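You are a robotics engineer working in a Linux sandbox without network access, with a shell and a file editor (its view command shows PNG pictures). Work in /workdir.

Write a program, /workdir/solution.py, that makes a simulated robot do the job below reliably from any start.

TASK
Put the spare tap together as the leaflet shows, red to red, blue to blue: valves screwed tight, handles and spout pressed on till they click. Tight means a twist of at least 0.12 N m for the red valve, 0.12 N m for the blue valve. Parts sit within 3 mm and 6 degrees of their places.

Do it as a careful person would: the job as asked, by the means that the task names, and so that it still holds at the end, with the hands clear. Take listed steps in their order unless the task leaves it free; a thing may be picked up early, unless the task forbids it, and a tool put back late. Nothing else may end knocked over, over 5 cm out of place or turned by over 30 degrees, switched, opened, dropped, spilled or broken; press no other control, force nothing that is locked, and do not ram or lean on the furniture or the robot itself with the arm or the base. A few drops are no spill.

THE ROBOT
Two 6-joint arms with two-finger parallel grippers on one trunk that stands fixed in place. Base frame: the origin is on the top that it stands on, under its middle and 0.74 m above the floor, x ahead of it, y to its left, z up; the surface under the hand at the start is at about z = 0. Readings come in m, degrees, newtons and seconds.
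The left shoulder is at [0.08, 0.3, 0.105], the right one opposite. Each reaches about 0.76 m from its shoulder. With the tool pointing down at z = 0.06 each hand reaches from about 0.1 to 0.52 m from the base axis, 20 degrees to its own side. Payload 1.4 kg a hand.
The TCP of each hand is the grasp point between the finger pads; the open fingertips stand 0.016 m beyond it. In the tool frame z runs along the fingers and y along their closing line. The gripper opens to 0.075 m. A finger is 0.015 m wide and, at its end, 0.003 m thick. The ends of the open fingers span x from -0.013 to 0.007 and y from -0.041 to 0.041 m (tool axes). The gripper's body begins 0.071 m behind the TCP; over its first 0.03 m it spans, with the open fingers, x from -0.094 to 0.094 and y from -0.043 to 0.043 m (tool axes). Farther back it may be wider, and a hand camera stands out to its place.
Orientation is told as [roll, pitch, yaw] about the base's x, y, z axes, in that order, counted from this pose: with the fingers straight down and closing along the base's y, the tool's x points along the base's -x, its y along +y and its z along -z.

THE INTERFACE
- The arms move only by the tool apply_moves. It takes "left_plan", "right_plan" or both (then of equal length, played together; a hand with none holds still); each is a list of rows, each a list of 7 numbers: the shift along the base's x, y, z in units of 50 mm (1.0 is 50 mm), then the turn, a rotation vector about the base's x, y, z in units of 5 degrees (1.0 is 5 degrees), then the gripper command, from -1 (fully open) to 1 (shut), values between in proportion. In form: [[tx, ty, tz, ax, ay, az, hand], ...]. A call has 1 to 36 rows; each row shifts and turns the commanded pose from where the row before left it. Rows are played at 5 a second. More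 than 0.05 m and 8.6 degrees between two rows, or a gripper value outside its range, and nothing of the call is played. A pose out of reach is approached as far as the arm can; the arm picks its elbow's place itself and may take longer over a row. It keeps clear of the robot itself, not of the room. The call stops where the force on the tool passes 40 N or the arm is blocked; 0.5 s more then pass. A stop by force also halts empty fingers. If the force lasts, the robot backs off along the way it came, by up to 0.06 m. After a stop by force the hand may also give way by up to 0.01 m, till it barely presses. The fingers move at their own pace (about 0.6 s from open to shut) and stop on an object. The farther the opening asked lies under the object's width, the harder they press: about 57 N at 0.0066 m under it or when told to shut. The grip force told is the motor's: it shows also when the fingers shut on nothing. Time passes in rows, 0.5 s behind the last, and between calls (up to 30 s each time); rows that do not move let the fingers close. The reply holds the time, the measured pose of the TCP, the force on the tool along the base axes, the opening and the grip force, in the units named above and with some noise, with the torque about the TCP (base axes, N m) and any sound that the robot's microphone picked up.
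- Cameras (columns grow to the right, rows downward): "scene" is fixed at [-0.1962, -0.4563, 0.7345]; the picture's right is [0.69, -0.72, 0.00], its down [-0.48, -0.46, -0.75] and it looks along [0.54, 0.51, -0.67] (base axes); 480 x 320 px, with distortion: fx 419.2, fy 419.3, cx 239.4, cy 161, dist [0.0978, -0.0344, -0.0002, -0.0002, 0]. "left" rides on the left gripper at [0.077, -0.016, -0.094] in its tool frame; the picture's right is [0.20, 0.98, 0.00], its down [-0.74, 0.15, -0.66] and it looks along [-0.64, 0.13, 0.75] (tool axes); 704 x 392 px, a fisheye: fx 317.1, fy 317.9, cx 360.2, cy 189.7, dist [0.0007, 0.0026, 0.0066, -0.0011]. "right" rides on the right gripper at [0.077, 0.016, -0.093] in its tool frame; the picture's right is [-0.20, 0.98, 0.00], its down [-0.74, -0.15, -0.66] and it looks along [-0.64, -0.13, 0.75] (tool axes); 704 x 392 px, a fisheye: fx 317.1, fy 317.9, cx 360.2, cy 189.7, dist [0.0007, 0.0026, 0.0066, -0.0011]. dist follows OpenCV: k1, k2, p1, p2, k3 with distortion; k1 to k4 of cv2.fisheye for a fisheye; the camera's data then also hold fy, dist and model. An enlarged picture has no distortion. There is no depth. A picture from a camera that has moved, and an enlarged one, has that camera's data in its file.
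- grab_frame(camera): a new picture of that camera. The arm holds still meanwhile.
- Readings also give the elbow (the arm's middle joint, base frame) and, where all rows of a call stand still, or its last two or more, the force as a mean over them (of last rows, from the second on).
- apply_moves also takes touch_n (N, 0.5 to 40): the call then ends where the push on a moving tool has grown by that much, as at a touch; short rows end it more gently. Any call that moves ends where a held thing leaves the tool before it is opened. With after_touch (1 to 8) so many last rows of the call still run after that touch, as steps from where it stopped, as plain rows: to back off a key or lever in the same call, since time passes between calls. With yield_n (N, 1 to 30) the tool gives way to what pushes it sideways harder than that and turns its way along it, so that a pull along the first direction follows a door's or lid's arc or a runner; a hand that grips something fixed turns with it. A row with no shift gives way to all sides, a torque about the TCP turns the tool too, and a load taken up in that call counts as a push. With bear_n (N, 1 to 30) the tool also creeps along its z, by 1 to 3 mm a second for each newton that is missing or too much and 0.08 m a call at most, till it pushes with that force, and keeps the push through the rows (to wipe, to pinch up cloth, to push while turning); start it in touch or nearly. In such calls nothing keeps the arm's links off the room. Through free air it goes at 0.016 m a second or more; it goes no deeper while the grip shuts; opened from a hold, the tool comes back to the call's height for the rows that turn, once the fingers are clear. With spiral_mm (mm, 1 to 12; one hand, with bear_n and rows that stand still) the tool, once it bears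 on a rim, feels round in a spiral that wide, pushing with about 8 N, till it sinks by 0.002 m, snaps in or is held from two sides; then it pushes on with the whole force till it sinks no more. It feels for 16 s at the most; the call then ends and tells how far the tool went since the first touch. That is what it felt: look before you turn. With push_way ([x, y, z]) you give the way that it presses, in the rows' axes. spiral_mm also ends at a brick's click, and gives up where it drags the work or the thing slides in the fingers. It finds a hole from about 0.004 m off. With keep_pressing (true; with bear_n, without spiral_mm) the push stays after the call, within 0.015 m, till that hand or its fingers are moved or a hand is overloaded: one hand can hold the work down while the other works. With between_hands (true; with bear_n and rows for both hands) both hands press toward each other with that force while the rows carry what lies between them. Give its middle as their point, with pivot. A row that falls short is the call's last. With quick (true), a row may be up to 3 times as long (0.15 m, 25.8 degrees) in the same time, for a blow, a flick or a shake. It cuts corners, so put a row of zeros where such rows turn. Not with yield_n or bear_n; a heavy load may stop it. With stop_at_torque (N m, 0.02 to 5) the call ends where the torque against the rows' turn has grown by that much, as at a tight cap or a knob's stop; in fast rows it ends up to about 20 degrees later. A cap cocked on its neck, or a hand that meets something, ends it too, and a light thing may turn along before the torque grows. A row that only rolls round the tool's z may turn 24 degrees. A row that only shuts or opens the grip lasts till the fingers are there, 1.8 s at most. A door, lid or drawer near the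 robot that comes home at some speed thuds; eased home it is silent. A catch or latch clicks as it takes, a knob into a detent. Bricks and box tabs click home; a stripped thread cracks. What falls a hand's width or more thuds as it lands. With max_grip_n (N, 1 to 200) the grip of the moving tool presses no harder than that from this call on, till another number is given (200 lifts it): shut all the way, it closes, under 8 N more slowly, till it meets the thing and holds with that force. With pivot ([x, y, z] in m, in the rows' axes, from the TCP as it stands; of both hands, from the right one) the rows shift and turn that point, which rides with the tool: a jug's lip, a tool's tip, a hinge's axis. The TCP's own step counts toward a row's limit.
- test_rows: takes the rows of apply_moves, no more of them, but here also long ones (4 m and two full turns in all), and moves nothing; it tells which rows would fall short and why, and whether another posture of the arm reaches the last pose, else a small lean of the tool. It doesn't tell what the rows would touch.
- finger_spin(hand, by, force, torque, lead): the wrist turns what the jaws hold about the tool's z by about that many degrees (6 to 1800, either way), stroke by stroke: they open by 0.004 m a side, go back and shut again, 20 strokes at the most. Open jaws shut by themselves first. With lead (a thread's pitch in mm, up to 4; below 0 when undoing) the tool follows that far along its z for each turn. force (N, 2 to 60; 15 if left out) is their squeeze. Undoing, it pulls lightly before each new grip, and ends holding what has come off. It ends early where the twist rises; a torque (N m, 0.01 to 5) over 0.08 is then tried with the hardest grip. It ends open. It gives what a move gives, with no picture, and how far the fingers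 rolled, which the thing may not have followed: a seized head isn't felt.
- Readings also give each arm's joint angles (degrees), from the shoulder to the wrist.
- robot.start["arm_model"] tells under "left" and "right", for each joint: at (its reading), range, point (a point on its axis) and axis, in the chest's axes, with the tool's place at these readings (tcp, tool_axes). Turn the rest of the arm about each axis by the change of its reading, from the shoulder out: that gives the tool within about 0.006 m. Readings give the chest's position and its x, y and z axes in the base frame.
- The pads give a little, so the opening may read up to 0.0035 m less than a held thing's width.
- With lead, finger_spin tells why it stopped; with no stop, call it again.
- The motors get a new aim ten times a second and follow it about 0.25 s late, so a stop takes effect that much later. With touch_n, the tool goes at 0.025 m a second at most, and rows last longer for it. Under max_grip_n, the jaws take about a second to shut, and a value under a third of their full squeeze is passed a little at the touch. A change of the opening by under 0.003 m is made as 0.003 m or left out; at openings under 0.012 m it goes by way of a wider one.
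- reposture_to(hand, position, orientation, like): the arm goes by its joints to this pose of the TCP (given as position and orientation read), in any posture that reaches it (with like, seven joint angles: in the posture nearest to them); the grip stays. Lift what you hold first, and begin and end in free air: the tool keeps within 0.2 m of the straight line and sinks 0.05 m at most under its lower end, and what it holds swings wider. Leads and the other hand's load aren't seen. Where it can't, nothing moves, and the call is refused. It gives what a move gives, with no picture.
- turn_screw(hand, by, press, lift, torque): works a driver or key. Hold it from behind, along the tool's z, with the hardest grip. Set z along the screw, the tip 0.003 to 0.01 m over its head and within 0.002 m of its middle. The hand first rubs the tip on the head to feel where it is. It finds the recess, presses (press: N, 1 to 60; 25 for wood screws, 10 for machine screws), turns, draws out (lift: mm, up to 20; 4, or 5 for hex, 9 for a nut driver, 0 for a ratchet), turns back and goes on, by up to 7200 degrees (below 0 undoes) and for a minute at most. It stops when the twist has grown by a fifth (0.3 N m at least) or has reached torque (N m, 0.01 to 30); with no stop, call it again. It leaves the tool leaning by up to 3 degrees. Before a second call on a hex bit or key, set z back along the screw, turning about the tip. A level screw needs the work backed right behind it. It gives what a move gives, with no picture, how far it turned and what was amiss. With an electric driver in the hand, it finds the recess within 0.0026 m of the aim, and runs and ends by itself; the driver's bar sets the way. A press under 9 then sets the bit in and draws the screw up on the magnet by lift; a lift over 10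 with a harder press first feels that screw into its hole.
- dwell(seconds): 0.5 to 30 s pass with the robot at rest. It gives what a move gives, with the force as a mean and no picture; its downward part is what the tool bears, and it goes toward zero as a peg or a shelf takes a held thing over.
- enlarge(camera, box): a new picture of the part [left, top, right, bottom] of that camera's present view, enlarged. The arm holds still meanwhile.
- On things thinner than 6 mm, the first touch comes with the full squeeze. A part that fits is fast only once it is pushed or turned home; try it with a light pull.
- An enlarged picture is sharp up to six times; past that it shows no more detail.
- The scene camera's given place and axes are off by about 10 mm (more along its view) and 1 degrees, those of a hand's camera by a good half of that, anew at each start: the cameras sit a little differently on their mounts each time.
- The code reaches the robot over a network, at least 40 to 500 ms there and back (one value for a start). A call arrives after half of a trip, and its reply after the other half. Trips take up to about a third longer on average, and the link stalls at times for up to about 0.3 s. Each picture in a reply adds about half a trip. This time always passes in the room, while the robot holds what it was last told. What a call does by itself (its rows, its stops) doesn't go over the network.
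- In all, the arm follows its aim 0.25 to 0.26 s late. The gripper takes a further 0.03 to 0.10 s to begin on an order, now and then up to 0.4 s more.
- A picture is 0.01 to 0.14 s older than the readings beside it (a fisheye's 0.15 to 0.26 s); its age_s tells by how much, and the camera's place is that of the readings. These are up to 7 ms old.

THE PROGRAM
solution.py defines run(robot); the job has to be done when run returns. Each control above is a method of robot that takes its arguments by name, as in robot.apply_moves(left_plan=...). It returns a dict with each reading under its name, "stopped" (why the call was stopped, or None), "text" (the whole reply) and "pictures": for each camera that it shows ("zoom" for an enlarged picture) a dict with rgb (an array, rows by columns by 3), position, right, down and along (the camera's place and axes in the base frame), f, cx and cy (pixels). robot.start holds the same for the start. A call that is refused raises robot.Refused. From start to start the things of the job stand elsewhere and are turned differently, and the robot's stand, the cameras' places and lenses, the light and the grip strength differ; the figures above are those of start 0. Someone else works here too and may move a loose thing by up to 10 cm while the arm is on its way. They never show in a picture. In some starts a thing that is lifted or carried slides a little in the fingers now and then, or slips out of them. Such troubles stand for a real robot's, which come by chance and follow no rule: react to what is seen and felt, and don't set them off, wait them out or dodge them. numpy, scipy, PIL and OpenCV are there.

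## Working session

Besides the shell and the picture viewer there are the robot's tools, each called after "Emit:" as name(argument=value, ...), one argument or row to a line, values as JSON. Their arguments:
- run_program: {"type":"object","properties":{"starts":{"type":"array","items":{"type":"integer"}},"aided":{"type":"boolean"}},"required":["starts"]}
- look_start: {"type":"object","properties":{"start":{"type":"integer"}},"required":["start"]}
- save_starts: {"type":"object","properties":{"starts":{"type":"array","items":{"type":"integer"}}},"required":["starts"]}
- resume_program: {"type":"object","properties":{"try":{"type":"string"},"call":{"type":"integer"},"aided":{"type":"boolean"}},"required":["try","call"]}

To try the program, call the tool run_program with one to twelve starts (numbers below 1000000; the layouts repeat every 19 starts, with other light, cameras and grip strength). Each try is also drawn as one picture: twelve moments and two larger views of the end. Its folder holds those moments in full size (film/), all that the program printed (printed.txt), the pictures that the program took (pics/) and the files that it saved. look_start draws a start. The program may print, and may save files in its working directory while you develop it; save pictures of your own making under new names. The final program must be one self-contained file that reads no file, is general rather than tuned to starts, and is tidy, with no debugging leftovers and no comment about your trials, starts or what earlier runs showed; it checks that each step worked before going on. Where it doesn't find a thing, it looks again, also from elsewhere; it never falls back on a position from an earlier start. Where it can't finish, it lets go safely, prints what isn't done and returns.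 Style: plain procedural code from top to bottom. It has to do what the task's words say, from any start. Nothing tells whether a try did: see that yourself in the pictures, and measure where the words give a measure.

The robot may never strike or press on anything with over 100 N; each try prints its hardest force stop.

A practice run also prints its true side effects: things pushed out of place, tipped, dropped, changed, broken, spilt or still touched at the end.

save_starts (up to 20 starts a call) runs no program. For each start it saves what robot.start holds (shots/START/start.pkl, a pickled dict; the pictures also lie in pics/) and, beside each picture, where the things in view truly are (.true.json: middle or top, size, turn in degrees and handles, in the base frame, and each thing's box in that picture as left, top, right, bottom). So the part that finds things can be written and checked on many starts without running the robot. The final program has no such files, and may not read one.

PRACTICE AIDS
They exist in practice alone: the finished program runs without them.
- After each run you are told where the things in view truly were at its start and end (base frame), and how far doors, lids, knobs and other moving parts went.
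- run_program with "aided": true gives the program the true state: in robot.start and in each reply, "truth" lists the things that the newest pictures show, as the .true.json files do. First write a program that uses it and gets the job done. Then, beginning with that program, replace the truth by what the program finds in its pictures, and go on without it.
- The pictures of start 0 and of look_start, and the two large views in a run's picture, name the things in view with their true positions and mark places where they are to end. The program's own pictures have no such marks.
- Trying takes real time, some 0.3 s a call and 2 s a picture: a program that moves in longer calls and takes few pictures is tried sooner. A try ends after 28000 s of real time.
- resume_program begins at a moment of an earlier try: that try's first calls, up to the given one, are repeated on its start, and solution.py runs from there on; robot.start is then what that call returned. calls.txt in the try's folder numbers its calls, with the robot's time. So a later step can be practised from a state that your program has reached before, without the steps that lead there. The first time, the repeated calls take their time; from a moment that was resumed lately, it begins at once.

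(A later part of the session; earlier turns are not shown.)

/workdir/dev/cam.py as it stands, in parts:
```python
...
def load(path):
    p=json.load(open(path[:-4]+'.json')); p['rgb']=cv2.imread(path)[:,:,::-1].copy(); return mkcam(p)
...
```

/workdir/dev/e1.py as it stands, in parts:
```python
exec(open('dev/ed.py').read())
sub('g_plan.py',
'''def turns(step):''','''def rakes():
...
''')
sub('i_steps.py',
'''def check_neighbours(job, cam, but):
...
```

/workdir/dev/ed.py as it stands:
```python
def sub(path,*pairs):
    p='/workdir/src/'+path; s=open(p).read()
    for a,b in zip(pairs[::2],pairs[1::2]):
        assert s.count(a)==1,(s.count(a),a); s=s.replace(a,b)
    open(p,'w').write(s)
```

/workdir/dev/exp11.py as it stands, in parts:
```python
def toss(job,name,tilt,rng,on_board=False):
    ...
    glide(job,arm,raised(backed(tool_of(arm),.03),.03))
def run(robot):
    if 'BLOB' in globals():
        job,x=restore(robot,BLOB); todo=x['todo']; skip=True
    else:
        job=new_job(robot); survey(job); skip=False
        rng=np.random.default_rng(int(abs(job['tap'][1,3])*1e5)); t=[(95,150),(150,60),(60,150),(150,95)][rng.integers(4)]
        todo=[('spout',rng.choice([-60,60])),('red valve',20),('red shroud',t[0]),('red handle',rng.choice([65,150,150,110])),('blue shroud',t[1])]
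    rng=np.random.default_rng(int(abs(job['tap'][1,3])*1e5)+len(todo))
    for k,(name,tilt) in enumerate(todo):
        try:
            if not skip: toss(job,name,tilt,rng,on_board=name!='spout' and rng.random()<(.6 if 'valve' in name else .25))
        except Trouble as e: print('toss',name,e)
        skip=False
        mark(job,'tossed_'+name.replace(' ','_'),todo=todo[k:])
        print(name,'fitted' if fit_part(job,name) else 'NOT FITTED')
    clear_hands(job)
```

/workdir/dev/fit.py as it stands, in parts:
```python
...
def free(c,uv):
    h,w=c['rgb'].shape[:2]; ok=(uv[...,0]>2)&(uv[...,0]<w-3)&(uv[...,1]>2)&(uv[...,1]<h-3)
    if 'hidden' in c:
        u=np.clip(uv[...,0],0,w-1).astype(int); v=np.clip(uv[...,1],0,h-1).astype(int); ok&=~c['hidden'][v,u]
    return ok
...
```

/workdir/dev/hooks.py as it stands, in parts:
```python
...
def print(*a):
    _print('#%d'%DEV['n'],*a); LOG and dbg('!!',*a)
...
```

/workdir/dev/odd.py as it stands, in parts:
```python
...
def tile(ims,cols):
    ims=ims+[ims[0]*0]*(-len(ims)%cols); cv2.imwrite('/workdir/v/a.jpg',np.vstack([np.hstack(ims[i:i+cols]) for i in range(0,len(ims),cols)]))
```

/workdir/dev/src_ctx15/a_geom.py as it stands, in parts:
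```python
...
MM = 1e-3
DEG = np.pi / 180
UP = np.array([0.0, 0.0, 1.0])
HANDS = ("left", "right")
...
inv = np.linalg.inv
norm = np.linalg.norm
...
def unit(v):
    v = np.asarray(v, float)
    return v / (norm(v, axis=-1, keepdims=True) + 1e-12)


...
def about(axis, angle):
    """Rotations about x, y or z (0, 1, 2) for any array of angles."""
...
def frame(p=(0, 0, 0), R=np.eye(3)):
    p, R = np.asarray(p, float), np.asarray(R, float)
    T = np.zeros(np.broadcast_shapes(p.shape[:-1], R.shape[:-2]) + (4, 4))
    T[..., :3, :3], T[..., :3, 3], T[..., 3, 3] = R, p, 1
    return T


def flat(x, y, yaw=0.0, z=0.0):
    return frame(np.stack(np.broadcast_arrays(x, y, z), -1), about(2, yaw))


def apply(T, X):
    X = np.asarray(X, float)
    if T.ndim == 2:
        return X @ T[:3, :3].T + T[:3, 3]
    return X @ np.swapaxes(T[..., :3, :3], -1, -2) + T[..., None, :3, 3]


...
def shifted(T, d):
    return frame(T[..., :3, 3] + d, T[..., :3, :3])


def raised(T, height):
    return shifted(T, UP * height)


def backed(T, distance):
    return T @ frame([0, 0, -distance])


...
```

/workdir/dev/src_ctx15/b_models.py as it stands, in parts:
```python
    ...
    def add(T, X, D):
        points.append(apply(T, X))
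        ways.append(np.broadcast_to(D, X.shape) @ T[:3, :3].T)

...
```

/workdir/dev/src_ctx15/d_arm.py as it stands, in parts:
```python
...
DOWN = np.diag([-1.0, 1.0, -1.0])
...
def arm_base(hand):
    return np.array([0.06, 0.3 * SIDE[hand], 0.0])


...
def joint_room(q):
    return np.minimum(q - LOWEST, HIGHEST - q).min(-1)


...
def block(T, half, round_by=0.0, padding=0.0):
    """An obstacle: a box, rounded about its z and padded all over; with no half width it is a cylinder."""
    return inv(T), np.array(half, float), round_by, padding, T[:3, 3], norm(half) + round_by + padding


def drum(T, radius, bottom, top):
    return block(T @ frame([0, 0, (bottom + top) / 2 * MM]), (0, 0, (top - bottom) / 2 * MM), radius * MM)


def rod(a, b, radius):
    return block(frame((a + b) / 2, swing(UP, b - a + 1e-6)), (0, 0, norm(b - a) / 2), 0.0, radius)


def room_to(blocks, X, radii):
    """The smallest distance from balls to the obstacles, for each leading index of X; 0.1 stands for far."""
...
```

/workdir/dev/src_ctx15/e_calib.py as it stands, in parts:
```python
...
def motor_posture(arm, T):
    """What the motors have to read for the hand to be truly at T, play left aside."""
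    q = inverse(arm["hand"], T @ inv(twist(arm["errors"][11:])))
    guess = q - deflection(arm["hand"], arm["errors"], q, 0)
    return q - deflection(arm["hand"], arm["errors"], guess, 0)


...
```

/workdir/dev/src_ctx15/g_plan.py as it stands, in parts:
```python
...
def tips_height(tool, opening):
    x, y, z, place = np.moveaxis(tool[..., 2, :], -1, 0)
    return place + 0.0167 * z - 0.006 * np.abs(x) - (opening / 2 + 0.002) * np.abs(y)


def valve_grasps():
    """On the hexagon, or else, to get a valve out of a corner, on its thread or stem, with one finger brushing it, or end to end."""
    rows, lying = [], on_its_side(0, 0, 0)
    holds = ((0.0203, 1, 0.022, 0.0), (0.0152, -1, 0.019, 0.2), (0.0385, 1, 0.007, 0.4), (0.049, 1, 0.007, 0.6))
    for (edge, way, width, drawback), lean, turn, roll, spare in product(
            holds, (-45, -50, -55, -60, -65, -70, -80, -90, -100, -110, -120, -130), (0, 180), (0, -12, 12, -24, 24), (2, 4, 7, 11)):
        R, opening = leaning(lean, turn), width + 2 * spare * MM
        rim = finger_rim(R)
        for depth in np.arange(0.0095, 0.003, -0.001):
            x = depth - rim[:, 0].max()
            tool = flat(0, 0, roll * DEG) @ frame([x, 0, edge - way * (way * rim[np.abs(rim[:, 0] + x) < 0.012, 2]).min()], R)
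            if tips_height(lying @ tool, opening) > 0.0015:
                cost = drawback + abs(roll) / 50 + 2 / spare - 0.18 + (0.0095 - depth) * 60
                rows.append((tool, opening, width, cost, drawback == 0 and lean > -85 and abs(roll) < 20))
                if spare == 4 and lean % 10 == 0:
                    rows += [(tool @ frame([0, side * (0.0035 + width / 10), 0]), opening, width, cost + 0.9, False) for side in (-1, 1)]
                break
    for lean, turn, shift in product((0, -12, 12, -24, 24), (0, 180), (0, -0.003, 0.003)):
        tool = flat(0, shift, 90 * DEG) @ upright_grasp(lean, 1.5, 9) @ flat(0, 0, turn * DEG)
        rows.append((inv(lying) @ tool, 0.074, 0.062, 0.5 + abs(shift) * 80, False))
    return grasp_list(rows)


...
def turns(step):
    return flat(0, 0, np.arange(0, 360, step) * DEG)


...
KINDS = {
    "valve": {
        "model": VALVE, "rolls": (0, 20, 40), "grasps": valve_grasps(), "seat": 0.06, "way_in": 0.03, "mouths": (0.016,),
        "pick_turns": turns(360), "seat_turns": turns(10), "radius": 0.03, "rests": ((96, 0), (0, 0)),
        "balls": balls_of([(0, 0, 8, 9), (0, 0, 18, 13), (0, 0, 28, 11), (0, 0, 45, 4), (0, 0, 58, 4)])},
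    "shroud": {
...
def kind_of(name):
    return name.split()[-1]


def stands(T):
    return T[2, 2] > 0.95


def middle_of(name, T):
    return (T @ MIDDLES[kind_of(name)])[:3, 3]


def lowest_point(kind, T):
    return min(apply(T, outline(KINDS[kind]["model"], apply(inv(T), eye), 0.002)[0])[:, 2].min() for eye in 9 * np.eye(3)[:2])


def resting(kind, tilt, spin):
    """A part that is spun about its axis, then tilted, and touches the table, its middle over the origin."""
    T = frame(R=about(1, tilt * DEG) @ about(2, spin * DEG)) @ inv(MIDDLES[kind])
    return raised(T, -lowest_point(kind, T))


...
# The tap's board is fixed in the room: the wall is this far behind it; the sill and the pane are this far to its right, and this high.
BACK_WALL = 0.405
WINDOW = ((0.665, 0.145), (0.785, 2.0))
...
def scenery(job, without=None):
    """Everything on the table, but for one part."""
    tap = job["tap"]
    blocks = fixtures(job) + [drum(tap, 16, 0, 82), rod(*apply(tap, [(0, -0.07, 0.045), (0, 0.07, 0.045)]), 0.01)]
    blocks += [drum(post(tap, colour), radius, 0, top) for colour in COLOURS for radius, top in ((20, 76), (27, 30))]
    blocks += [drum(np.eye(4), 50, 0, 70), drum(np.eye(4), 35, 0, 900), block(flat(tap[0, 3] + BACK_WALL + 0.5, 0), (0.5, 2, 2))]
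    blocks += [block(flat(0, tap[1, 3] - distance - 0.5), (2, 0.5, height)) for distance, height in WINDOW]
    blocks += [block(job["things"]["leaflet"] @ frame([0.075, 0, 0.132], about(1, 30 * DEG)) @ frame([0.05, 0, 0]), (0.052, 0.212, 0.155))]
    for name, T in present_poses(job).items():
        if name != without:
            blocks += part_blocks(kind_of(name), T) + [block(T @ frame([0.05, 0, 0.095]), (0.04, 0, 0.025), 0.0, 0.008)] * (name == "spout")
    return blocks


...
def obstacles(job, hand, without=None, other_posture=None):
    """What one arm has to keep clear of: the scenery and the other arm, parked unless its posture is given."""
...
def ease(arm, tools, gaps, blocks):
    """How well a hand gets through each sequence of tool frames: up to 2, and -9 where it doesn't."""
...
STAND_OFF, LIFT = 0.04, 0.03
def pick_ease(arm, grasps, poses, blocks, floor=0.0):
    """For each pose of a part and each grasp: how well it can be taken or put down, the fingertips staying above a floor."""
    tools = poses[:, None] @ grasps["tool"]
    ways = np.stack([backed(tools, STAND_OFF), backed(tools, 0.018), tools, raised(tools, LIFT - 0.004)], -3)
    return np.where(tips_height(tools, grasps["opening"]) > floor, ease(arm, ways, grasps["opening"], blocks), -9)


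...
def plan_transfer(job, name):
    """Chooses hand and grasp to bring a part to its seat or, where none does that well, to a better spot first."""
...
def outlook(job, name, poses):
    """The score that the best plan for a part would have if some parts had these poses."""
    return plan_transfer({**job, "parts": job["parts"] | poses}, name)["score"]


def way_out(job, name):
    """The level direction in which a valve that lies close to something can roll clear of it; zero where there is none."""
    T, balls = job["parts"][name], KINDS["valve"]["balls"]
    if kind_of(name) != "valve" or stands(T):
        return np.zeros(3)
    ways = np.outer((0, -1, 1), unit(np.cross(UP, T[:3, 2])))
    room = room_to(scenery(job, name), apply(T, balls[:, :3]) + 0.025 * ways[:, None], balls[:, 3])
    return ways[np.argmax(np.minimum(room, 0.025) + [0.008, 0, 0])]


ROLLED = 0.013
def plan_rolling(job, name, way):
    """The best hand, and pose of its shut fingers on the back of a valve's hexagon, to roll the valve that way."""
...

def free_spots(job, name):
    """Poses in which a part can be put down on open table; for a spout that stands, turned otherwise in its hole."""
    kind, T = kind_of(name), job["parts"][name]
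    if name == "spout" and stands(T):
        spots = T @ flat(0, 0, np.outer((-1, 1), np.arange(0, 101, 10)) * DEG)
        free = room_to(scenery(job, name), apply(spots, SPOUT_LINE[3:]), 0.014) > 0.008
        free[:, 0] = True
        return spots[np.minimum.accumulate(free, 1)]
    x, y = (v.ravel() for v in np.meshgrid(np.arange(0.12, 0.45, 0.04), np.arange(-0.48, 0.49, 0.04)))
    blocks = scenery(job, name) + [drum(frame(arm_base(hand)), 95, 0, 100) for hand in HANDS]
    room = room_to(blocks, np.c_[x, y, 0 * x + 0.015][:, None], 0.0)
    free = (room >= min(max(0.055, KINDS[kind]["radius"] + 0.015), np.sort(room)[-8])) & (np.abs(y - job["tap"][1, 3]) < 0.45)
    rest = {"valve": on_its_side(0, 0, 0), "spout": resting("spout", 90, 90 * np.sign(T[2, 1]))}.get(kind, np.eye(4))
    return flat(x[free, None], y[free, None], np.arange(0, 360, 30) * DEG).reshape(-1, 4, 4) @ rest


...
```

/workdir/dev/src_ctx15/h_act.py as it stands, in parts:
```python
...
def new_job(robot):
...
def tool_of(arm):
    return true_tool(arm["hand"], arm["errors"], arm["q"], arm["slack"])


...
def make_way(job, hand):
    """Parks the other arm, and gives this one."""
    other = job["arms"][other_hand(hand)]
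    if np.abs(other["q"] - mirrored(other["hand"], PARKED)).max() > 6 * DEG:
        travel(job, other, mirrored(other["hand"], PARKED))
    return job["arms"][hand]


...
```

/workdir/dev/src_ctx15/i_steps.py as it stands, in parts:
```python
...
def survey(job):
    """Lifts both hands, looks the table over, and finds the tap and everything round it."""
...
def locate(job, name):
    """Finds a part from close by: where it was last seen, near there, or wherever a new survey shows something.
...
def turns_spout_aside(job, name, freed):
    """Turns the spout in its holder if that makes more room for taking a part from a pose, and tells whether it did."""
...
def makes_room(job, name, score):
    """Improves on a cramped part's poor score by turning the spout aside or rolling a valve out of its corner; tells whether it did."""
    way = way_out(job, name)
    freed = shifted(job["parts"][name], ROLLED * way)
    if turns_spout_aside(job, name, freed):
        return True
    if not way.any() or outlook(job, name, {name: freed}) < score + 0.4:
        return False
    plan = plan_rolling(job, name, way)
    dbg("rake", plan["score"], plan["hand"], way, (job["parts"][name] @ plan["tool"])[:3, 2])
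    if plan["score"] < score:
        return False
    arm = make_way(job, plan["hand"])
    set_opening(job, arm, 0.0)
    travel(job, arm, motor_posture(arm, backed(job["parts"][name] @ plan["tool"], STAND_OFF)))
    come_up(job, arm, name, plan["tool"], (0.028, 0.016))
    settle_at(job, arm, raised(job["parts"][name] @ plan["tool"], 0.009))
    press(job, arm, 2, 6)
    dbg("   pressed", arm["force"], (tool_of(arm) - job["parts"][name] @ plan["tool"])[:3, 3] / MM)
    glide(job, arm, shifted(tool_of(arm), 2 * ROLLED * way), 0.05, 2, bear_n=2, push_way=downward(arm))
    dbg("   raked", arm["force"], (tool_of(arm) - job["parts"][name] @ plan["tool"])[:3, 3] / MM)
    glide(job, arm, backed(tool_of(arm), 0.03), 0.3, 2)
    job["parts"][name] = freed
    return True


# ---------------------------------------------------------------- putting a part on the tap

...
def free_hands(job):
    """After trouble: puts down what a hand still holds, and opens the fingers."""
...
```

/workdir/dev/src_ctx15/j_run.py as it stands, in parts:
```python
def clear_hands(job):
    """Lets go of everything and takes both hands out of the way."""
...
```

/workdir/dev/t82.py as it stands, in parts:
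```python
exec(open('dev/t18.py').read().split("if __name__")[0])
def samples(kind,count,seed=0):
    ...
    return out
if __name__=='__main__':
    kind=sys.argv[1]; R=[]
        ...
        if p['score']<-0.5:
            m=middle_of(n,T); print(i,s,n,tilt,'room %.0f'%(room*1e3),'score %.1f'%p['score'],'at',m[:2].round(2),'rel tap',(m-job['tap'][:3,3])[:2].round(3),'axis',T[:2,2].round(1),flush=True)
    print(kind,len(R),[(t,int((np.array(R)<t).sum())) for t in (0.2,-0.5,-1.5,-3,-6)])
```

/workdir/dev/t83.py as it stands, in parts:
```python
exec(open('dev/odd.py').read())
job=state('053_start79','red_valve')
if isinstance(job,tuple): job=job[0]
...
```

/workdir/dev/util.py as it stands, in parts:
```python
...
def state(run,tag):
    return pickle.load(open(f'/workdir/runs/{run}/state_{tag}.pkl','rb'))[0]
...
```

```bash
cd /workdir && python3 - <<'E'
exec(open('dev/ed.py').read())
s=open('src/g_plan.py').read()
a=s.index("def way_out(job, name):"); b=s.index("def free_spots(job, name):")
s=s[:a]+'''def lies_to_roll(name, T):
    return kind_of(name) in ("valve", "shroud") and abs(T[2, 2]) < 0.3


def way_out(job, name):
    """The level shift that gets a small part clearer of what is close to it, or nearer to the arms; best of all one by which it rolls."""
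    T, kind = job["parts"][name], kind_of(name)
    if kind == "spout" or T[2, 3] > 0.05 or kind == "valve" and stands(T):
        return np.zeros(3)
    ways = np.vstack([np.zeros(3), about(2, np.arctan2(T[1, 2], T[0, 2]) + np.arange(90, 450, 45) * DEG)[..., 0]])
    balls, feet = KINDS[kind]["balls"], [drum(frame(arm_base(hand)), 110, 0, 100) for hand in HANDS]
    X = apply(T, balls[:, :3]) + 0.025 * ways[:, None]
    room = np.minimum(room_to(scenery(job, name) + feet, X, balls[:, 3]), 0.025)
    too_far = np.maximum(np.min([norm(X.mean(1) - arm_base(hand), axis=1) for hand in HANDS], 0) - 0.52, 0)
    liking = np.r_[0.008, np.tile([0.006 * lies_to_roll(name, T), 0, 0, 0], 2)]
    return ways[np.argmax(room - too_far + liking)] * (0.013 if kind == "valve" else 0.018)


def plan_drawing(job, name, way):
    """The best hand, and pose of its shut fingers on the back of a small part, to draw or roll the part that way."""
    T, plans = job["parts"][name], []
    core = apply(T, [0, 0, 0.028]) if kind_of(name) == "valve" else middle_of(name, T)
    back = core + UP * (core[2] - lowest_point(kind_of(name), T) - 0.005) - 0.3 * way
    tilt, heading, roll = (v.ravel() * DEG for v in np.meshgrid((0, 15, 30, 45, 55), range(0, 360, 20), range(0, 360, 20)))
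    tools = backed(frame(back, about(2, heading) @ about(1, tilt) @ about(2, roll) @ DOWN), 0.016)
    ends = shifted(tools, 2 * way)
    for arm in job["arms"].values():
        score = ease(arm, np.stack([backed(tools, STAND_OFF), raised(tools, 0.015), tools, ends, backed(ends, 0.03)], 1), 0.0,
                     obstacles(job, arm["hand"], name)) - 0.6 * tilt - 0.4 * (1 - np.abs(tools[:, :3, 1] @ unit(way)))
        plans.append({"score": score.max(), "hand": arm["hand"], "tool": inv(T) @ tools[score.argmax()]})
    return max(plans, key=lambda plan: plan["score"])


'''+s[b:]
open('src/g_plan.py','w').write(s)
sub('g_plan.py',"product((0, -12, 12, -24, 24), (0, 180), (0, -0.003, 0.003))","product((0, -12, 12, -24, 24, -33, 33, -41, 41), (0, 180), (0, -0.003, 0.003))",
 "BACK_WALL = 0.405","BACK_WALL = 0.415")
sub('i_steps.py','''    """Improves on a cramped part's poor score by turning the spout aside or rolling a valve out of its corner; tells whether it did."""
    way = way_out(job, name)
    freed = shifted(job["parts"][name], ROLLED * way)
    if turns_spout_aside(job, name, freed):
        return True
    if not way.any() or outlook(job, name, {name: freed}) < score + 0.4:
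        return False
    plan = plan_rolling(job, name, way)
''','''    """Improves on a cramped part's poor score by turning the spout aside or drawing the part out of its corner; tells whether it did."""
    way = way_out(job, name) * (score < -1.5 or lies_to_roll(name, job["parts"][name]))
    freed = shifted(job["parts"][name], way)
    if turns_spout_aside(job, name, freed):
        return True
    if not way.any() or score > -2 and outlook(job, name, {name: freed}) < score + 0.4:
        return False
    plan = plan_drawing(job, name, way)
''','''    if plan["score"] < score:
        return False
    arm = make_way(job, plan["hand"])''','''    if plan["score"] <= max(score, -3):
        return False
    arm = make_way(job, plan["hand"])''',
"shifted(tool_of(arm), 2 * ROLLED * way)","shifted(tool_of(arm), 2 * way)",
'''    job["parts"][name] = freed
    return True
''','''    job["parts"][name] = freed
    if kind_of(name) != "valve":
        job["fallen"].add(name)
    return True
''')
E
cat > dev/t84.py <<'E'
exec(open('dev/t82.py').read().split("if __name__")[0].replace("exec(open('dev/t18.py').read().split(\"","",0)) if False else None
src=open('dev/t82.py').read(); exec(src[:src.rindex("if __name__")])
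def sim(job,n):
    txt=[]
    for it in range(5):
        score=plan_transfer(job,n)['score']; txt.append('%.1f'%score)
        if score>=0.2: break
        way=way_out(job,n)*(score<-1.5 or lies_to_roll(n,job['parts'][n])); freed=shifted(job['parts'][n],way)
        if not way.any() or score>-2 and outlook(job,n,{n:freed})<score+0.4: break
        p=plan_drawing(job,n,way); txt.append('[%s %.1f tilt %.0f way %s]'%(p['hand'][0],p['score'],np.arccos(-(job['parts'][n]@p['tool'])[2,2])/DEG,(way[:2]*1e3).round()))
        if p['score']<=max(score,-3): break
        job['parts'][n]=freed
    return score,' '.join(txt)
if __name__=='__main__':
    kind=sys.argv[1]; R=[]; only=list(map(int,sys.argv[3:]))
    for i,(s,job,n,tilt,room) in enumerate(samples(kind,int(sys.argv[2]))):
        if only and i not in only: continue
        T=job['parts'][n]; m=middle_of(n,T); score,txt=sim(job,n); R.append(score)
        if score<-0.5 or '[' in txt: print(i,s,n,tilt,'room %.0f'%(room*1e3),'at',m[:2].round(2),'rel',(m-job['tap'][:3,3])[:2].round(3),'axis',T[:2,2].round(1),txt,flush=True)
    print(kind,len(R),[(t,int((np.array(R)<t).sum())) for t in (0.2,-0.5,-1.5,-3,-6)])
E
sed -i 1d dev/t84.py; sleep 200; cat /tmp/mc_shroud.txt /tmp/mc_handle.txt
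```

```text
9 7 red shroud 95 room 1 score -9.0 at [0.22 0.14] rel tap [-0.06  0.15] axis [-0.7 -0.7]
10 9 red shroud 95 room 15 score -9.0 at [0.09 0.23] rel tap [-0.13  0.05] axis [-0.7 -0.7]
20 15 red shroud 180 room 0 score -1.0 at [0.29 0.19] rel tap [0.07 0.06] axis [-0. -0.]
28 0 blue shroud 180 room 1 score -0.6 at [0.35 0.2 ] rel tap [0.06 0.12] axis [-0. -0.]
32 7 blue shroud 95 room 11 score -9.0 at [0.05 0.23] rel tap [-0.23  0.25] axis [ 0.4 -0.9]
0 16 blue handle 55 room 1 score -1.1 at [0.25 0.29] rel tap [-0.04  0.16] axis [0.8 0.1]
1 0 red handle 168 room 18 score -0.6 at [0.32 0.26] rel tap [0.04 0.18] axis [-0.2  0.1]
3 5 red handle 180 room 53 score -0.6 at [0.43 0.22] rel tap [0.14 0.19] axis [ 0. -0.]
4 11 red handle 180 room 0 score -0.7 at [0.46 0.24] rel tap [0.18 0.15] axis [0. 0.]
5 15 blue handle 0 room 42 score -9.0 at [0.1 0.2] rel tap [-0.13  0.07] axis [0. 0.]
6 9 red handle 180 room 6 score -1.0 at [0.31 0.21] rel tap [0.09 0.03] axis [-0. -0.]
7 5 red handle 168 room 37 score -0.7 at [0.44 0.21] rel tap [0.15 0.18] axis [ 0.2 -0.1]
8 5 blue handle 180 room 38 score -0.9 at [0.43 0.04] rel tap [0.14 0.01] axis [0. 0.]
9 14 blue handle 180 room 77 score -0.9 at [0.23 0.42] rel tap [-0.06  0.24] axis [ 0. -0.]
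11 14 blue handle 55 room 0 score -9.0 at [0.23 0.29] rel tap [-0.06  0.11] axis [-0.7  0.4]
12 6 blue handle 180 room 5 score -0.7 at [0.31 0.1 ] rel tap [ 0.08 -0.03] axis [-0. -0.]
14 17 blue handle 180 room 90 score -0.9 at [0.29 0.32] rel tap [0.04 0.25] axis [-0.  0.]
15 10 red handle 168 room 46 score -0.6 at [0.21 0.38] rel tap [-0.07  0.2 ] axis [0.1 0.1]
17 0 red handle 168 room 15 score -0.6 at [0.29 0.26] rel tap [0.   0.18] axis [ 0.2 -0.1]
18 16 blue handle 180 room 0 score -0.8 at [0.26 0.29] rel tap [-0.03  0.16] axis [0. 0.]
19 11 blue handle 168 room 8 score -0.7 at [0.26 0.25] rel tap [-0.03  0.17] axis [0.2 0.1]
20 17 blue handle 168 room 0 score -1.0 at [0.28 0.24] rel tap [0.03 0.16] axis [0.2 0.1]
22 15 blue handle 180 room 0 score -1.0 at [0.15 0.18] rel tap [-0.07  0.05] axis [ 0. -0.]
23 0 blue handle 180 room 0 score -0.7 at [0.24 0.24] rel tap [-0.04  0.16] axis [-0. -0.]
25 16 blue handle 180 room 46 score -0.8 at [0.25 0.34] rel tap [-0.04  0.21] axis [ 0. -0.]
26 1 red handle 180 room 50 score -0.9 at [0.1  0.07] rel tap [-0.13  0.03] axis [-0. -0.]
28 18 blue handle 180 room 75 score -0.7 at [ 0.15 -0.02] rel tap [-0.14 -0.01] axis [ 0. -0.]
29 6 blue handle 180 room 51 score -0.6 at [0.35 0.12] rel tap [ 0.12 -0.01] axis [-0.  0.]
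31 15 red handle 168 room 24 score -0.9 at [0.13 0.36] rel tap [-0.1   0.22] axis [-0.2  0.1]
32 14 red handle 168 room 0 score -0.9 at [0.47 0.19] rel tap [0.17 0.01] axis [0.1 0.2]
33 1 blue handle 168 room 69 score -0.6 at [0.29 0.26] rel tap [0.05 0.23] axis [-0.1  0.2]
34 6 blue handle 168 room 55 score -0.7 at [0.36 0.06] rel tap [ 0.13 -0.08] axis [ 0.2 -0.1]
38 7 red handle 168 room 60 score -0.9 at [0.52 0.29] rel tap [0.24 0.31] axis [-0.2  0.1]
39 10 red handle 180 room 100 score -0.7 at [0.14 0.48] rel tap [-0.14  0.3 ] axis [ 0. -0.]
```

```bash
cd /workdir && pkill -f t82.py; tail -3 /tmp/mc_shroud.txt; tail -5 /tmp/mc_handle.txt; (timeout 550 python3 dev/t84.py shroud 33 9 10 32 > /tmp/a.txt 2>&1 &) ; timeout 550 python3 dev/t84.py handle 12 5 11; sleep 20; cat /tmp/a.txt
```

```text
20 15 red shroud 180 room 0 score -1.0 at [0.29 0.19] rel tap [0.07 0.06] axis [-0. -0.]
28 0 blue shroud 180 room 1 score -0.6 at [0.35 0.2 ] rel tap [0.06 0.12] axis [-0. -0.]
32 7 blue shroud 95 room 11 score -9.0 at [0.05 0.23] rel tap [-0.23  0.25] axis [ 0.4 -0.9]
33 1 blue handle 168 room 69 score -0.6 at [0.29 0.26] rel tap [0.05 0.23] axis [-0.1  0.2]
34 6 blue handle 168 room 55 score -0.7 at [0.36 0.06] rel tap [ 0.13 -0.08] axis [ 0.2 -0.1]
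38 7 red handle 168 room 60 score -0.9 at [0.52 0.29] rel tap [0.24 0.31] axis [-0.2  0.1]
39 10 red handle 180 room 100 score -0.7 at [0.14 0.48] rel tap [-0.14  0.3 ] axis [ 0. -0.]
40 16 red handle 180 room 45 score -0.9 at [0.41 0.2 ] rel tap [0.12 0.06] axis [ 0. -0.]
5 15 blue handle 0 room 42 at [0.1 0.2] rel [-0.13  0.07] axis [0. 0.] -9.0 [l 1.6 tilt 15 way [ -0. -18.]] 1.3
11 14 blue handle 55 room 0 at [0.23 0.29] rel [-0.06  0.11] axis [-0.7  0.4] -9.0 [l 1.8 tilt nan way [-15.   9.]] -9.0
handle 2 [(0.2, 1), (-0.5, 1), (-1.5, 1), (-3, 1), (-6, 1)]
9 7 red shroud 95 room 1 at [0.22 0.14] rel [-0.06  0.15] axis [-0.7 -0.7] -9.0 [l 2.0 tilt 0 way [-13.  12.]] 1.0
10 9 red shroud 95 room 15 at [0.09 0.23] rel [-0.13  0.05] axis [-0.7 -0.7] -9.0 [r -3.1 tilt 55 way [ 12. -13.]]
32 7 blue shroud 95 room 11 at [0.05 0.23] rel [-0.23  0.25] axis [ 0.4 -0.9] -9.0 [l -9.0 tilt 0 way [ -6. -17.]]
shroud 3 [(0.2, 2), (-0.5, 2), (-1.5, 2), (-3, 2), (-6, 2)]
/workdir/dev/t84.py:9: RuntimeWarning: invalid value encountered in arccos
  p=plan_drawing(job,n,way); txt.append('[%s %.1f tilt %.0f way %s]'%(p['hand'][0],p['score'],np.arccos(-(job['parts'][n]@p['tool'])[2,2])/DEG,(way[:2]*1e3).round()))
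```

```bash
cd /workdir && cat > dev/t85.py <<'E'
src=open('dev/t84.py').read(); exec(src[:src.rindex("if __name__")])
s,job,n,tilt,room=samples('handle',12)[11]
T=job['parts'][n]; print({k:middle_of(k,v).round(3) for k,v in job['parts'].items()}, job['things']['kit'][:2,3], T[:3,:3].round(2))
for sh in (0,1,2,3):
  T1=shifted(T,sh*np.array([-.015,.009,0]))
  for hand,arm in job['arms'].items():
    G=KINDS['handle']['grasps']; starts=T1@turns(90); blocks=obstacles(job,hand,n)
    pick=pick_ease(arm,G,starts,blocks,lowest_point('handle',T1)); free=pick_ease(arm,G,starts,[],lowest_point('handle',T1))
    tools=starts[:,None]@G['tool']; ok=tips_height(tools,G['opening'])>0
    i,g=np.unravel_index(free.argmax(),free.shape)
    print(sh,hand,pick.max().round(1),free.max().round(1),ok.sum(),(joint_room(motor_posture(arm,tools))[ok]>0).sum(),tools[i,g][:3,2].round(2),G['width'][g])
E
python3 dev/t85.py
```

```text
{'spout': array([ 0.31, -0.01,  0.1 ]), 'red valve': array([0.29, 0.26, 0.09]), 'blue valve': array([0.29, 0.1 , 0.09]), 'red handle': array([0.29, 0.26, 0.12]), 'blue handle': array([0.23, 0.29, 0.02]), 'red shroud': array([0.29, 0.26, 0.09]), 'blue shroud': array([0.29, 0.1 , 0.09])} [0.36 0.68] [[-0.71 -0.02 -0.7 ]
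 [-0.39 -0.81  0.43]
 [-0.58  0.58  0.57]]
0 left -9.0 2.0 120 24 [-0.07  0.05 -1.  ] 0.045
0 right -9.0 -9.0 120 0 [ 0.7  -0.43 -0.57] 0.026
1 left -9.0 2.0 120 24 [-0.22  0.13 -0.97] 0.045
1 right -9.0 -9.0 120 0 [ 0.7  -0.43 -0.57] 0.026
2 left -9.0 2.0 120 30 [-0.22  0.13 -0.97] 0.045
2 right -9.0 -9.0 120 0 [ 0.7  -0.43 -0.57] 0.026
3 left -9.0 2.0 120 38 [-0.36  0.22 -0.91] 0.045
3 right -9.0 -9.0 120 0 [ 0.7  -0.43 -0.57] 0.026
```

```bash
cd /workdir && python3 - <<'E'
exec(open('dev/ed.py').read())
sub('g_plan.py','''def way_out(job, name):
    """The level shift that gets a small part clearer of what is close to it, or nearer to the arms; best of all one by which it rolls."""''',
'''def way_out(job, name, room_wanted):
    """The level shift that gives a small part more room, or brings it nearer to the arms; best of all one by which it rolls."""''',
"X, balls[:, 3]), 0.025)\n    too_far","X, balls[:, 3]), room_wanted)\n    too_far")
sub('i_steps.py',"way = way_out(job, name) * (","way = way_out(job, name, 0.025 if score > -3 else 0.09) * (")
E
sed -i 's/way_out(job,n)\*/way_out(job,n,0.025 if score>-3 else 0.09)*/; s/range(5)/range(7)/; s/np.arccos(-(job/np.arccos(-0.99999*(job/' dev/t84.py
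(timeout 570 python3 dev/t84.py valve 100 > /tmp/a.txt 2>&1 &) ; timeout 550 python3 dev/t84.py handle 12 5 11; python3 dev/t84.py shroud 33 9 10;  cat > dev/t86.py <<'E'
src=open('dev/t84.py').read(); exec(src[:src.rindex("if __name__")])
job=pickle.load(open('runs/053_start79/state_red_valve.pkl','rb'))
job=state('053_start79','red_valve')
if isinstance(job,tuple): job=job[0]
n='red valve'
for yaw in range(-30,180,30):
    job['parts'][n]=flat(0.671,-0.33,yaw*DEG)@resting('valve',96,0); print(yaw,sim(job,n),flush=True)
E
timeout 400 python3 dev/t86.py; cat /tmp/a.txt
```

```text
5 15 blue handle 0 room 42 at [0.1 0.2] rel [-0.13  0.07] axis [0. 0.] -9.0 [l 1.6 tilt 15 way [ -0. -18.]] 1.3
11 14 blue handle 55 room 0 at [0.23 0.29] rel [-0.06  0.11] axis [-0.7  0.4] -9.0 [l 1.8 tilt 0 way [-15.   9.]] -9.0
handle 2 [(0.2, 1), (-0.5, 1), (-1.5, 1), (-3, 1), (-6, 1)]
9 7 red shroud 95 room 1 at [0.22 0.14] rel [-0.06  0.15] axis [-0.7 -0.7] -9.0 [l 2.0 tilt 0 way [-13.  12.]] 1.0
10 9 red shroud 95 room 15 at [0.09 0.23] rel [-0.13  0.05] axis [-0.7 -0.7] -9.0 [r -3.1 tilt 55 way [ 12. -13.]]
shroud 2 [(0.2, 1), (-0.5, 1), (-1.5, 1), (-3, 1), (-6, 1)]
-30 (0.8315021056007446, '-9.0 [r 0.4 tilt 55 way [-13.  -3.]] -9.0 [r 1.0 tilt 45 way [-13.  -3.]] -9.0 [r 1.4 tilt 45 way [ -7. -11.]] -9.0 [r 1.4 tilt 45 way [ -7. -11.]] -9.0 [r 1.4 tilt 45 way [-13.  -3.]] 0.1 [r 1.4 tilt 45 way [-13.  -3.]] 0.8')
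0 (0.4039858641316957, '-0.7 [r 0.4 tilt 55 way [-13.   0.]] -0.0 [r 1.1 tilt 45 way [-13.   0.]] 0.4')
30 (0.32284569969332066, '-9.0 [r 0.5 tilt 55 way [-13.   3.]] -9.0 [r 1.2 tilt 45 way [-11.  -6.]] -1.4 [r 1.3 tilt 45 way [-13.   3.]] -0.8 [r 1.3 tilt 45 way [-11.  -6.]] 0.3')
60 (-0.2911472623413698, '-9.0 [r 0.6 tilt 55 way [-11.   7.]] -2.4 [r -0.7 tilt 55 way [-11.   7.]] -9.0 [r 0.3 tilt 55 way [ -7. -11.]] -0.3')
90 (-0.4130176548713127, '-9.0 [r 0.4 tilt 55 way [-13.   0.]] -9.0 [r 0.8 tilt 45 way [-13.   0.]] -9.0 [r 1.4 tilt 45 way [-9. -9.]] -9.0 [r 1.4 tilt 45 way [-9. -9.]] -0.4')
120 (0.7285788828374256, '-9.0 [r 0.5 tilt 55 way [-11.  -6.]] -9.0 [r 0.5 tilt 55 way [-11.  -6.]] -9.0 [r 1.2 tilt 45 way [-11.  -6.]] -9.0 [r 1.3 tilt 45 way [-11.  -6.]] -9.0 [r 1.4 tilt 45 way [-11.  -6.]] -0.0 [r 1.5 tilt 30 way [-11.  -6.]] 0.7')
150 (0.4640054457474534, '-9.0 [r 0.4 tilt 55 way [-13.  -3.]] -9.0 [r 0.5 tilt 45 way [-13.  -3.]] -9.0 [r 1.4 tilt 45 way [ -6. -11.]] -9.0 [r 1.2 tilt 45 way [-13.  -3.]] -1.5 [r 1.3 tilt 45 way [-13.  -3.]] -0.4 [r 1.4 tilt 30 way [-13.  -3.]] 0.5')
5 11 red valve 96 room 0 at [ 0.35 -0.04] rel [ 0.07 -0.12] axis [ 0.3 -1. ] -0.1 [r 1.7 tilt 15 way [12.  4.]] 0.9
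38 1 blue valve 96 room 0 at [ 0.23 -0.17] rel [-0.   -0.21] axis [ 0.2 -1. ] -0.9 [r 0.8 tilt 55 way [-13.  -2.]] 0.3
41 1 blue valve 96 room 1 at [ 0.23 -0.13] rel [-0.   -0.17] axis [0.4 0.9] -9.0 [l 0.6 tilt 45 way [-12.  -5.]] -2.8 [l 0.8 tilt 45 way [ -5. -12.]] -0.3
```

```bash
cd /workdir && python3 - <<'E'
exec(open('dev/ed.py').read())
sub('g_plan.py',"def way_out(job, name, room_wanted):","def way_out(job, name, ahead):",
'''    X = apply(T, balls[:, :3]) + 0.025 * ways[:, None]
    room = np.minimum(room_to(scenery(job, name) + feet, X, balls[:, 3]), room_wanted)
    too_far = np.maximum(np.min([norm(X.mean(1) - arm_base(hand), axis=1) for hand in HANDS], 0) - 0.52, 0)
''','''    X = apply(T, balls[:, :3]) + np.multiply.outer(np.arange(0.025, ahead + MM, 0.025), ways[:, None])
    room = np.minimum(room_to(scenery(job, name) + feet, X, balls[:, 3]), ahead)
    too_far = np.maximum(np.min([norm(X.mean(-2) - arm_base(hand), axis=-1) for hand in HANDS], 0) - 0.52, 0)
''',"np.argmax(room - too_far + liking)","np.argmax((room - too_far).mean(0) + liking)",
'''    blocks += [drum(np.eye(4), 50, 0, 70), drum(np.eye(4), 35, 0, 900), block(flat(tap[0, 3] + BACK_WALL + 0.5, 0), (0.5, 2, 2))]
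''','''    blocks += [drum(np.eye(4), 50, 0, 70), drum(np.eye(4), 35, 0, 900), rod(0 * UP, np.array([-0.3, 0, 0.9]), 0.04)]
    blocks += [block(flat(tap[0, 3] + BACK_WALL + 0.5, 0), (0.5, 2, 2))]
''')
sub('i_steps.py',"0.025 if score > -3 else 0.09","0.025 if score > -3 else 0.1")
E
sed -i 's/else 0.09/else 0.1/' dev/t84.py
timeout 550 python3 dev/t84.py handle 12 5 11; python3 dev/t84.py shroud 33 9 10; timeout 400 python3 dev/t86.py; cat /tmp/a.txt; cat dev/build.sh
```

```text
5 15 blue handle 0 room 42 at [0.1 0.2] rel [-0.13  0.07] axis [0. 0.] -9.0 [l 1.6 tilt 15 way [ -0. -18.]] 1.3
11 14 blue handle 55 room 0 at [0.23 0.29] rel [-0.06  0.11] axis [-0.7  0.4] -9.0 [l 1.8 tilt 15 way [-4. 17.]] -9.0 [l 1.9 tilt 0 way [-4. 17.]] 0.4
handle 2 [(0.2, 0), (-0.5, 0), (-1.5, 0), (-3, 0), (-6, 0)]
9 7 red shroud 95 room 1 at [0.22 0.14] rel [-0.06  0.15] axis [-0.7 -0.7] -9.0 [l 1.9 tilt 0 way [12. 13.]] 0.7
10 9 red shroud 95 room 15 at [0.09 0.23] rel [-0.13  0.05] axis [-0.7 -0.7] -9.0 [r -0.3 tilt 55 way [ -1. -18.]] -9.0 [l 0.7 tilt 15 way [ -1. -18.]] -9.0 [l 1.8 tilt 15 way [ -1. -18.]] -9.0 [l 2.0 tilt 0 way [ -1. -18.]] 0.1
shroud 2 [(0.2, 1), (-0.5, 0), (-1.5, 0), (-3, 0), (-6, 0)]
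-30 (0.45596110086040964, '-9.0 [r 0.4 tilt 55 way [-13.  -3.]] -9.0 [r 1.0 tilt 45 way [-13.  -3.]] -9.0 [r 1.4 tilt 45 way [ -7. -11.]] -9.0 [r 1.2 tilt 45 way [-13.  -3.]] -1.3 [r 1.3 tilt 45 way [-13.  -3.]] 0.5')
0 (0.4039858641316957, '-0.7 [r 0.4 tilt 55 way [-13.   0.]] -0.0 [r 1.1 tilt 45 way [-13.   0.]] 0.4')
30 (1.1942857142857144, '-9.0 [r 0.5 tilt 55 way [-11.  -6.]] -9.0 [r 0.9 tilt 45 way [-11.  -6.]] -3.1 [r 1.3 tilt 45 way [-11.  -6.]] -0.4 [r 1.3 tilt 45 way [-13.   3.]] 1.2')
60 (-0.11570692702260676, '-9.0 [r 0.4 tilt 55 way [-13.  -3.]] -9.0 [r 0.8 tilt 45 way [-13.  -3.]] -0.1')
90 (-0.6042778629688694, '-9.0 [r 0.6 tilt 55 way [-9. -9.]] -9.0 [r 0.7 tilt 45 way [-9. -9.]] -9.0 [r 1.3 tilt 45 way [-9. -9.]] -0.6')
120 (0.7285788828374256, '-9.0 [r 0.5 tilt 55 way [-11.  -6.]] -9.0 [r 0.5 tilt 55 way [-11.  -6.]] -9.0 [r 1.2 tilt 45 way [-11.  -6.]] -9.0 [r 1.3 tilt 45 way [-11.  -6.]] -9.0 [r 1.4 tilt 45 way [-11.  -6.]] -0.0 [r 1.5 tilt 30 way [-11.  -6.]] 0.7')
150 (0.4640054457474534, '-9.0 [r 0.4 tilt 55 way [-13.  -3.]] -9.0 [r 0.5 tilt 45 way [-13.  -3.]] -9.0 [r 1.2 tilt 45 way [-13.  -3.]] -9.0 [r 1.4 tilt 45 way [ -6. -11.]] -1.5 [r 1.3 tilt 45 way [-13.  -3.]] -0.4 [r 1.4 tilt 30 way [-13.  -3.]] 0.5')
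5 11 red valve 96 room 0 at [ 0.35 -0.04] rel [ 0.07 -0.12] axis [ 0.3 -1. ] -0.1 [r 1.7 tilt 15 way [12.  4.]] 0.9
38 1 blue valve 96 room 0 at [ 0.23 -0.17] rel [-0.   -0.21] axis [ 0.2 -1. ] -0.9 [r 0.8 tilt 55 way [-13.  -2.]] 0.3
41 1 blue valve 96 room 1 at [ 0.23 -0.13] rel [-0.   -0.17] axis [0.4 0.9] -9.0 [l 0.6 tilt 45 way [-12.  -5.]] -2.8 [l 0.8 tilt 45 way [ -5. -12.]] -0.3
65 17 red valve 96 room 1 at [ 0.35 -0.03] rel [ 0.1  -0.11] axis [1.  0.2] 0.1 [l 1.7 tilt 15 way [-2. 13.]] 0.7
77 12 blue valve 96 room 0 at [0.51 0.05] rel [ 0.21 -0.13] axis [0.2 1. ] 0.0 [l 1.8 tilt 15 way [-13.   3.]] 1.0
92 7 blue valve 96 room 0 at [ 0.06 -0.03] rel [-0.22 -0.02] axis [-0.3 -1. ] 0.0 [l 1.5 tilt 30 way [13. -4.]] 0.5
98 5 red valve 96 room 0 at [ 0.35 -0.06] rel [ 0.06 -0.08] axis [-0.2  1. ] 0.2 [r 1.5 tilt 0 way [13.  2.]] 1.0
valve 100 [(0.2, 1), (-0.5, 0), (-1.5, 0), (-3, 0), (-6, 0)]
#!/bin/bash
# build.sh exp.py [state.pkl]
cd /workdir; cat src/*.py $1 dev/hooks.py > solution.py
if [ -n "$2" ]; then python3 -c "
import base64,zlib,sys
print('BLOB=',repr(base64.b64encode(zlib.compress(open('$2','rb').read())).decode()))" >> solution.py; fi
python3 -c "import solution"
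```

```bash
cd /workdir && python3 - <<'E'
s=open('dev/exp11.py').read()
s=s[:s.index("def run(robot):")]+'''
def stroke(job,name,angle):
    global way_out,turns_spout_aside
    locate(job,name); T=job['parts'][name]; keep=way_out,turns_spout_aside
    way=about(2,np.arctan2(T[1,2],T[0,2])+angle*DEG)[:,0]*(0.013 if 'valve' in name else 0.018)
    if room_to(scenery(job,name),(middle_of(name,T)+2*way)[None],0.0)<room_to(scenery(job,name),(middle_of(name,T)-2*way)[None],0.0): way=-way
    way_out=lambda *a:way; turns_spout_aside=lambda *a:False
    try: ok=makes_room(job,name,-9)
    finally: way_out,turns_spout_aside=keep
    locate(job,name); T2=job['parts'][name]
    print('STROKE',name,angle,ok,'way',(way*1e3).round(),'moved',((middle_of(name,T2)-middle_of(name,T))*1e3).round(),'axis',T[:3,2].round(2),T2[:3,2].round(2))
def run(robot):
    job=new_job(robot); survey(job); rng=np.random.default_rng(1)
    for name,tilt,angles in [('red valve',None,(0,)),('blue handle',None,(0,)),('blue shroud',None,(0,)),('red shroud',95,(90,45)),('red handle',65,(0,90)),('blue shroud',170,(0,))]:
        try:
            if tilt: toss(job,name,tilt,rng)
            for a in angles: stroke(job,name,a)
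        except Trouble as e: print('trouble',name,e); free_hands(job)
    clear_hands(job)
'''
open('dev/exp18.py','w').write(s)
E
dev/build.sh dev/exp18.py
```

```text
(no output)
```

Emit:
run_program(
  starts=[1,7],
  aided=true,
)

```text
start 1: the program ran to its end; ended at 603 s after 245 calls; force stops 0; side effects: none; picture: runs/054_start1/film.png
truly, at the start (base frame, m): valve shroud middle [0.142, 0.243, 0.014], turned -32.0 degrees; valve shroud middle [0.229, 0.424, 0.014], turned 11.0 degrees; red valve middle [0.389, -0.229, 0.013], turned 84.0 degrees; red cross handle middle [0.071, 0.148, 0.014], turned -144.0 degrees; blue valve middle [0.228, -0.217, 0.011], turned -5.0 degrees; blue cross handle middle [0.3, 0.31, 0.014], turned -42.0 degrees; swan spout middle [0.234, -0.157, 0.089], turned -88.0 degrees; valve holder middle [0.293, -0.225, 0.014], turned -84.0 degrees; filter spout middle [0.337, 0.498, 0.085], turned -30.0 degrees; spout holder middle [0.31, 0.53, 0.013], turned -90.0 degrees; hose connector middle [0.27, 0.53, 0.036], turned -90.0 degrees; tap leaflet middle [0.539, 0.025, 0.133], turned -90.0 degrees; flow knob middle [0.18, 0.53, 0.011], turned -90.0 degrees; filter housing middle [0.375, 0.635, 0.051], turned -90.0 degrees; filter housing middle [0.28, 0.635, 0.051], turned -90.0 degrees; filter housing middle [0.185, 0.635, 0.051], turned -90.0 degrees
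truly, at the end (base frame, m): valve shroud middle [0.178, 0.264, 0.014], turned -25.0 degrees; valve shroud middle [0.228, 0.425, 0.014], turned 18.0 degrees; red valve middle [0.359, -0.149, 0.011], turned -158.0 degrees; red cross handle middle [0.147, 0.034, 0.014], turned 143.0 degrees; blue valve middle [0.228, -0.217, 0.011], turned -5.0 degrees; blue cross handle middle [0.301, 0.312, 0.014], turned -42.0 degrees; swan spout middle [0.234, -0.157, 0.089], turned -88.0 degrees; filter spout middle [0.337, 0.498, 0.085], turned -30.0 degrees; hose connector middle [0.27, 0.53, 0.036], turned -90.0 degrees; spout holder middle [0.31, 0.53, 0.013], turned -90.0 degrees; flow knob middle [0.18, 0.53, 0.011], turned -90.0 degrees; filter housing middle [0.28, 0.635, 0.051], turned -90.0 degrees; valve holder middle [0.293, -0.225, 0.014], turned -84.0 degrees; filter housing middle [0.185, 0.635, 0.051], turned -90.0 degrees; filter housing middle [0.375, 0.635, 0.051], turned -90.0 degrees
#25 trouble red valve the red valve isn't where it was
#51 STROKE blue handle 0 True way [ 6. 17.  0.] moved [0. 3. 1.] axis [0. 0. 1.] [0.03 0.01 1.  ]
#75 blue shroud: the left arm didn't get where it should
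#106 STROKE blue shroud 0 True way [18.  2.  0.] moved [23.  3.  0.] axis [0. 0. 1.] [ 0.04 -0.04  1.  ]
#125 trouble red shroud the red shroud has slipped from the fingers
#147 tossed red handle 65 False
#183 STROKE red handle 0 True way [-16.  -9.  -0.] moved [-2.  1. -0.] axis [0.02 0.01 1.  ] [-0.01  0.01  1.  ]
#215 STROKE red handle 90 True way [-18.   3.   0.] moved [-0.  1. -1.] axis [0.   0.02 1.  ] [0.   0.02 1.  ]
#244 STROKE blue shroud 0 True way [13. 13.  0.] moved [11. 20.  0.] axis [0.01 0.01 1.  ] [0.04 0.02 1.  ]

start 7: the program ran to its end; ended at 614 s after 296 calls; force stops 0; side effects: none; picture: runs/054_start7/film.png
truly, at the start (base frame, m): valve shroud middle [0.154, 0.21, 0.014], turned -95.0 degrees; valve shroud middle [0.222, 0.313, 0.014], turned 171.0 degrees; red valve middle [0.229, -0.169, 0.013], turned -93.0 degrees; red cross handle middle [0.564, 0.314, 0.014], turned 150.0 degrees; blue valve middle [0.209, -0.047, 0.011], turned 172.0 degrees; blue cross handle middle [0.383, -0.042, 0.014], turned 135.0 degrees; swan spout middle [0.368, -0.153, 0.089], turned -97.0 degrees; valve holder middle [0.415, -0.23, 0.014], turned -93.0 degrees; filter spout middle [0.387, 0.448, 0.085], turned -30.0 degrees; spout holder middle [0.36, 0.48, 0.013], turned -90.0 degrees; hose connector middle [0.32, 0.48, 0.036], turned -90.0 degrees; flow knob middle [0.23, 0.48, 0.011], turned -90.0 degrees; filter housing middle [0.425, 0.585, 0.051], turned -90.0 degrees; filter housing middle [0.33, 0.585, 0.051], turned -90.0 degrees; tap leaflet middle [0.583, -0.019, 0.133], turned -92.0 degrees; filter housing middle [0.235, 0.585, 0.051], turned -90.0 degrees
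truly, at the end (base frame, m): valve shroud middle [0.129, 0.227, 0.014], turned -93.0 degrees; valve shroud middle [0.229, 0.184, 0.014], turned -175.0 degrees; red valve middle [0.222, -0.17, 0.011], turned -166.0 degrees; red cross handle middle [0.466, 0.312, 0.018], turned 4.0 degrees; blue valve middle [0.209, -0.047, 0.011], turned 172.0 degrees; blue cross handle middle [0.383, -0.042, 0.014], turned 135.0 degrees; swan spout middle [0.368, -0.153, 0.089], turned -97.0 degrees; filter spout middle [0.387, 0.448, 0.085], turned -30.0 degrees; hose connector middle [0.32, 0.48, 0.036], turned -90.0 degrees; flow knob middle [0.23, 0.48, 0.011], turned -90.0 degrees; filter housing middle [0.235, 0.585, 0.051], turned -90.0 degrees; filter housing middle [0.33, 0.585, 0.051], turned -90.0 degrees; spout holder middle [0.36, 0.48, 0.013], turned -90.0 degrees; filter housing middle [0.425, 0.585, 0.051], turned -90.0 degrees; valve holder middle [0.415, -0.23, 0.014], turned -93.0 degrees
#44 STROKE red valve 0 True way [ -1. -13.   0.] moved [-6. -1. -1.] axis [-0.04 -1.   -0.04] [-0.   -0.99 -0.15]
#75 STROKE blue handle 0 True way [  8. -16.  -0.] moved [ 1. -1.  0.] axis [-0.01  0.01  1.  ] [0.   0.02 1.  ]
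#98 STROKE blue shroud 0 True way [-16.  -7.  -0.] moved [-20.  -6.   4.] axis [0. 0. 1.] [0.02 0.02 1.  ]
#123 tossed red shroud 95 False
#151 STROKE red shroud 90 True way [14. 12.  0.] moved [13. 11. -0.] axis [ 0.01 -0.02  1.  ] [0.   0.01 1.  ]
#178 STROKE red shroud 45 True way [18. -0.  0.] moved [ 6. -2.  1.] axis [ 0.01 -0.01  1.  ] [ 0.02 -0.01  1.  ]
#199 tossed red handle 65 False
#236 STROKE red handle 0 True way [-14.  11.   0.] moved [-1. -2.  0.] axis [-0.02  0.02  1.  ] [-0.06 -0.01  1.  ]
#264 STROKE red handle 90 True way [ 6. 17. -0.] moved [ 6. 16.  5.] axis [-0.04  0.01  1.  ] [0.42 0.72 0.55]
#294 STROKE blue shroud 0 True way [-1. 18.  0.] moved [-7. 20. -0.] axis [-0.    0.01  1.  ] [0.01 0.   1.  ]
```

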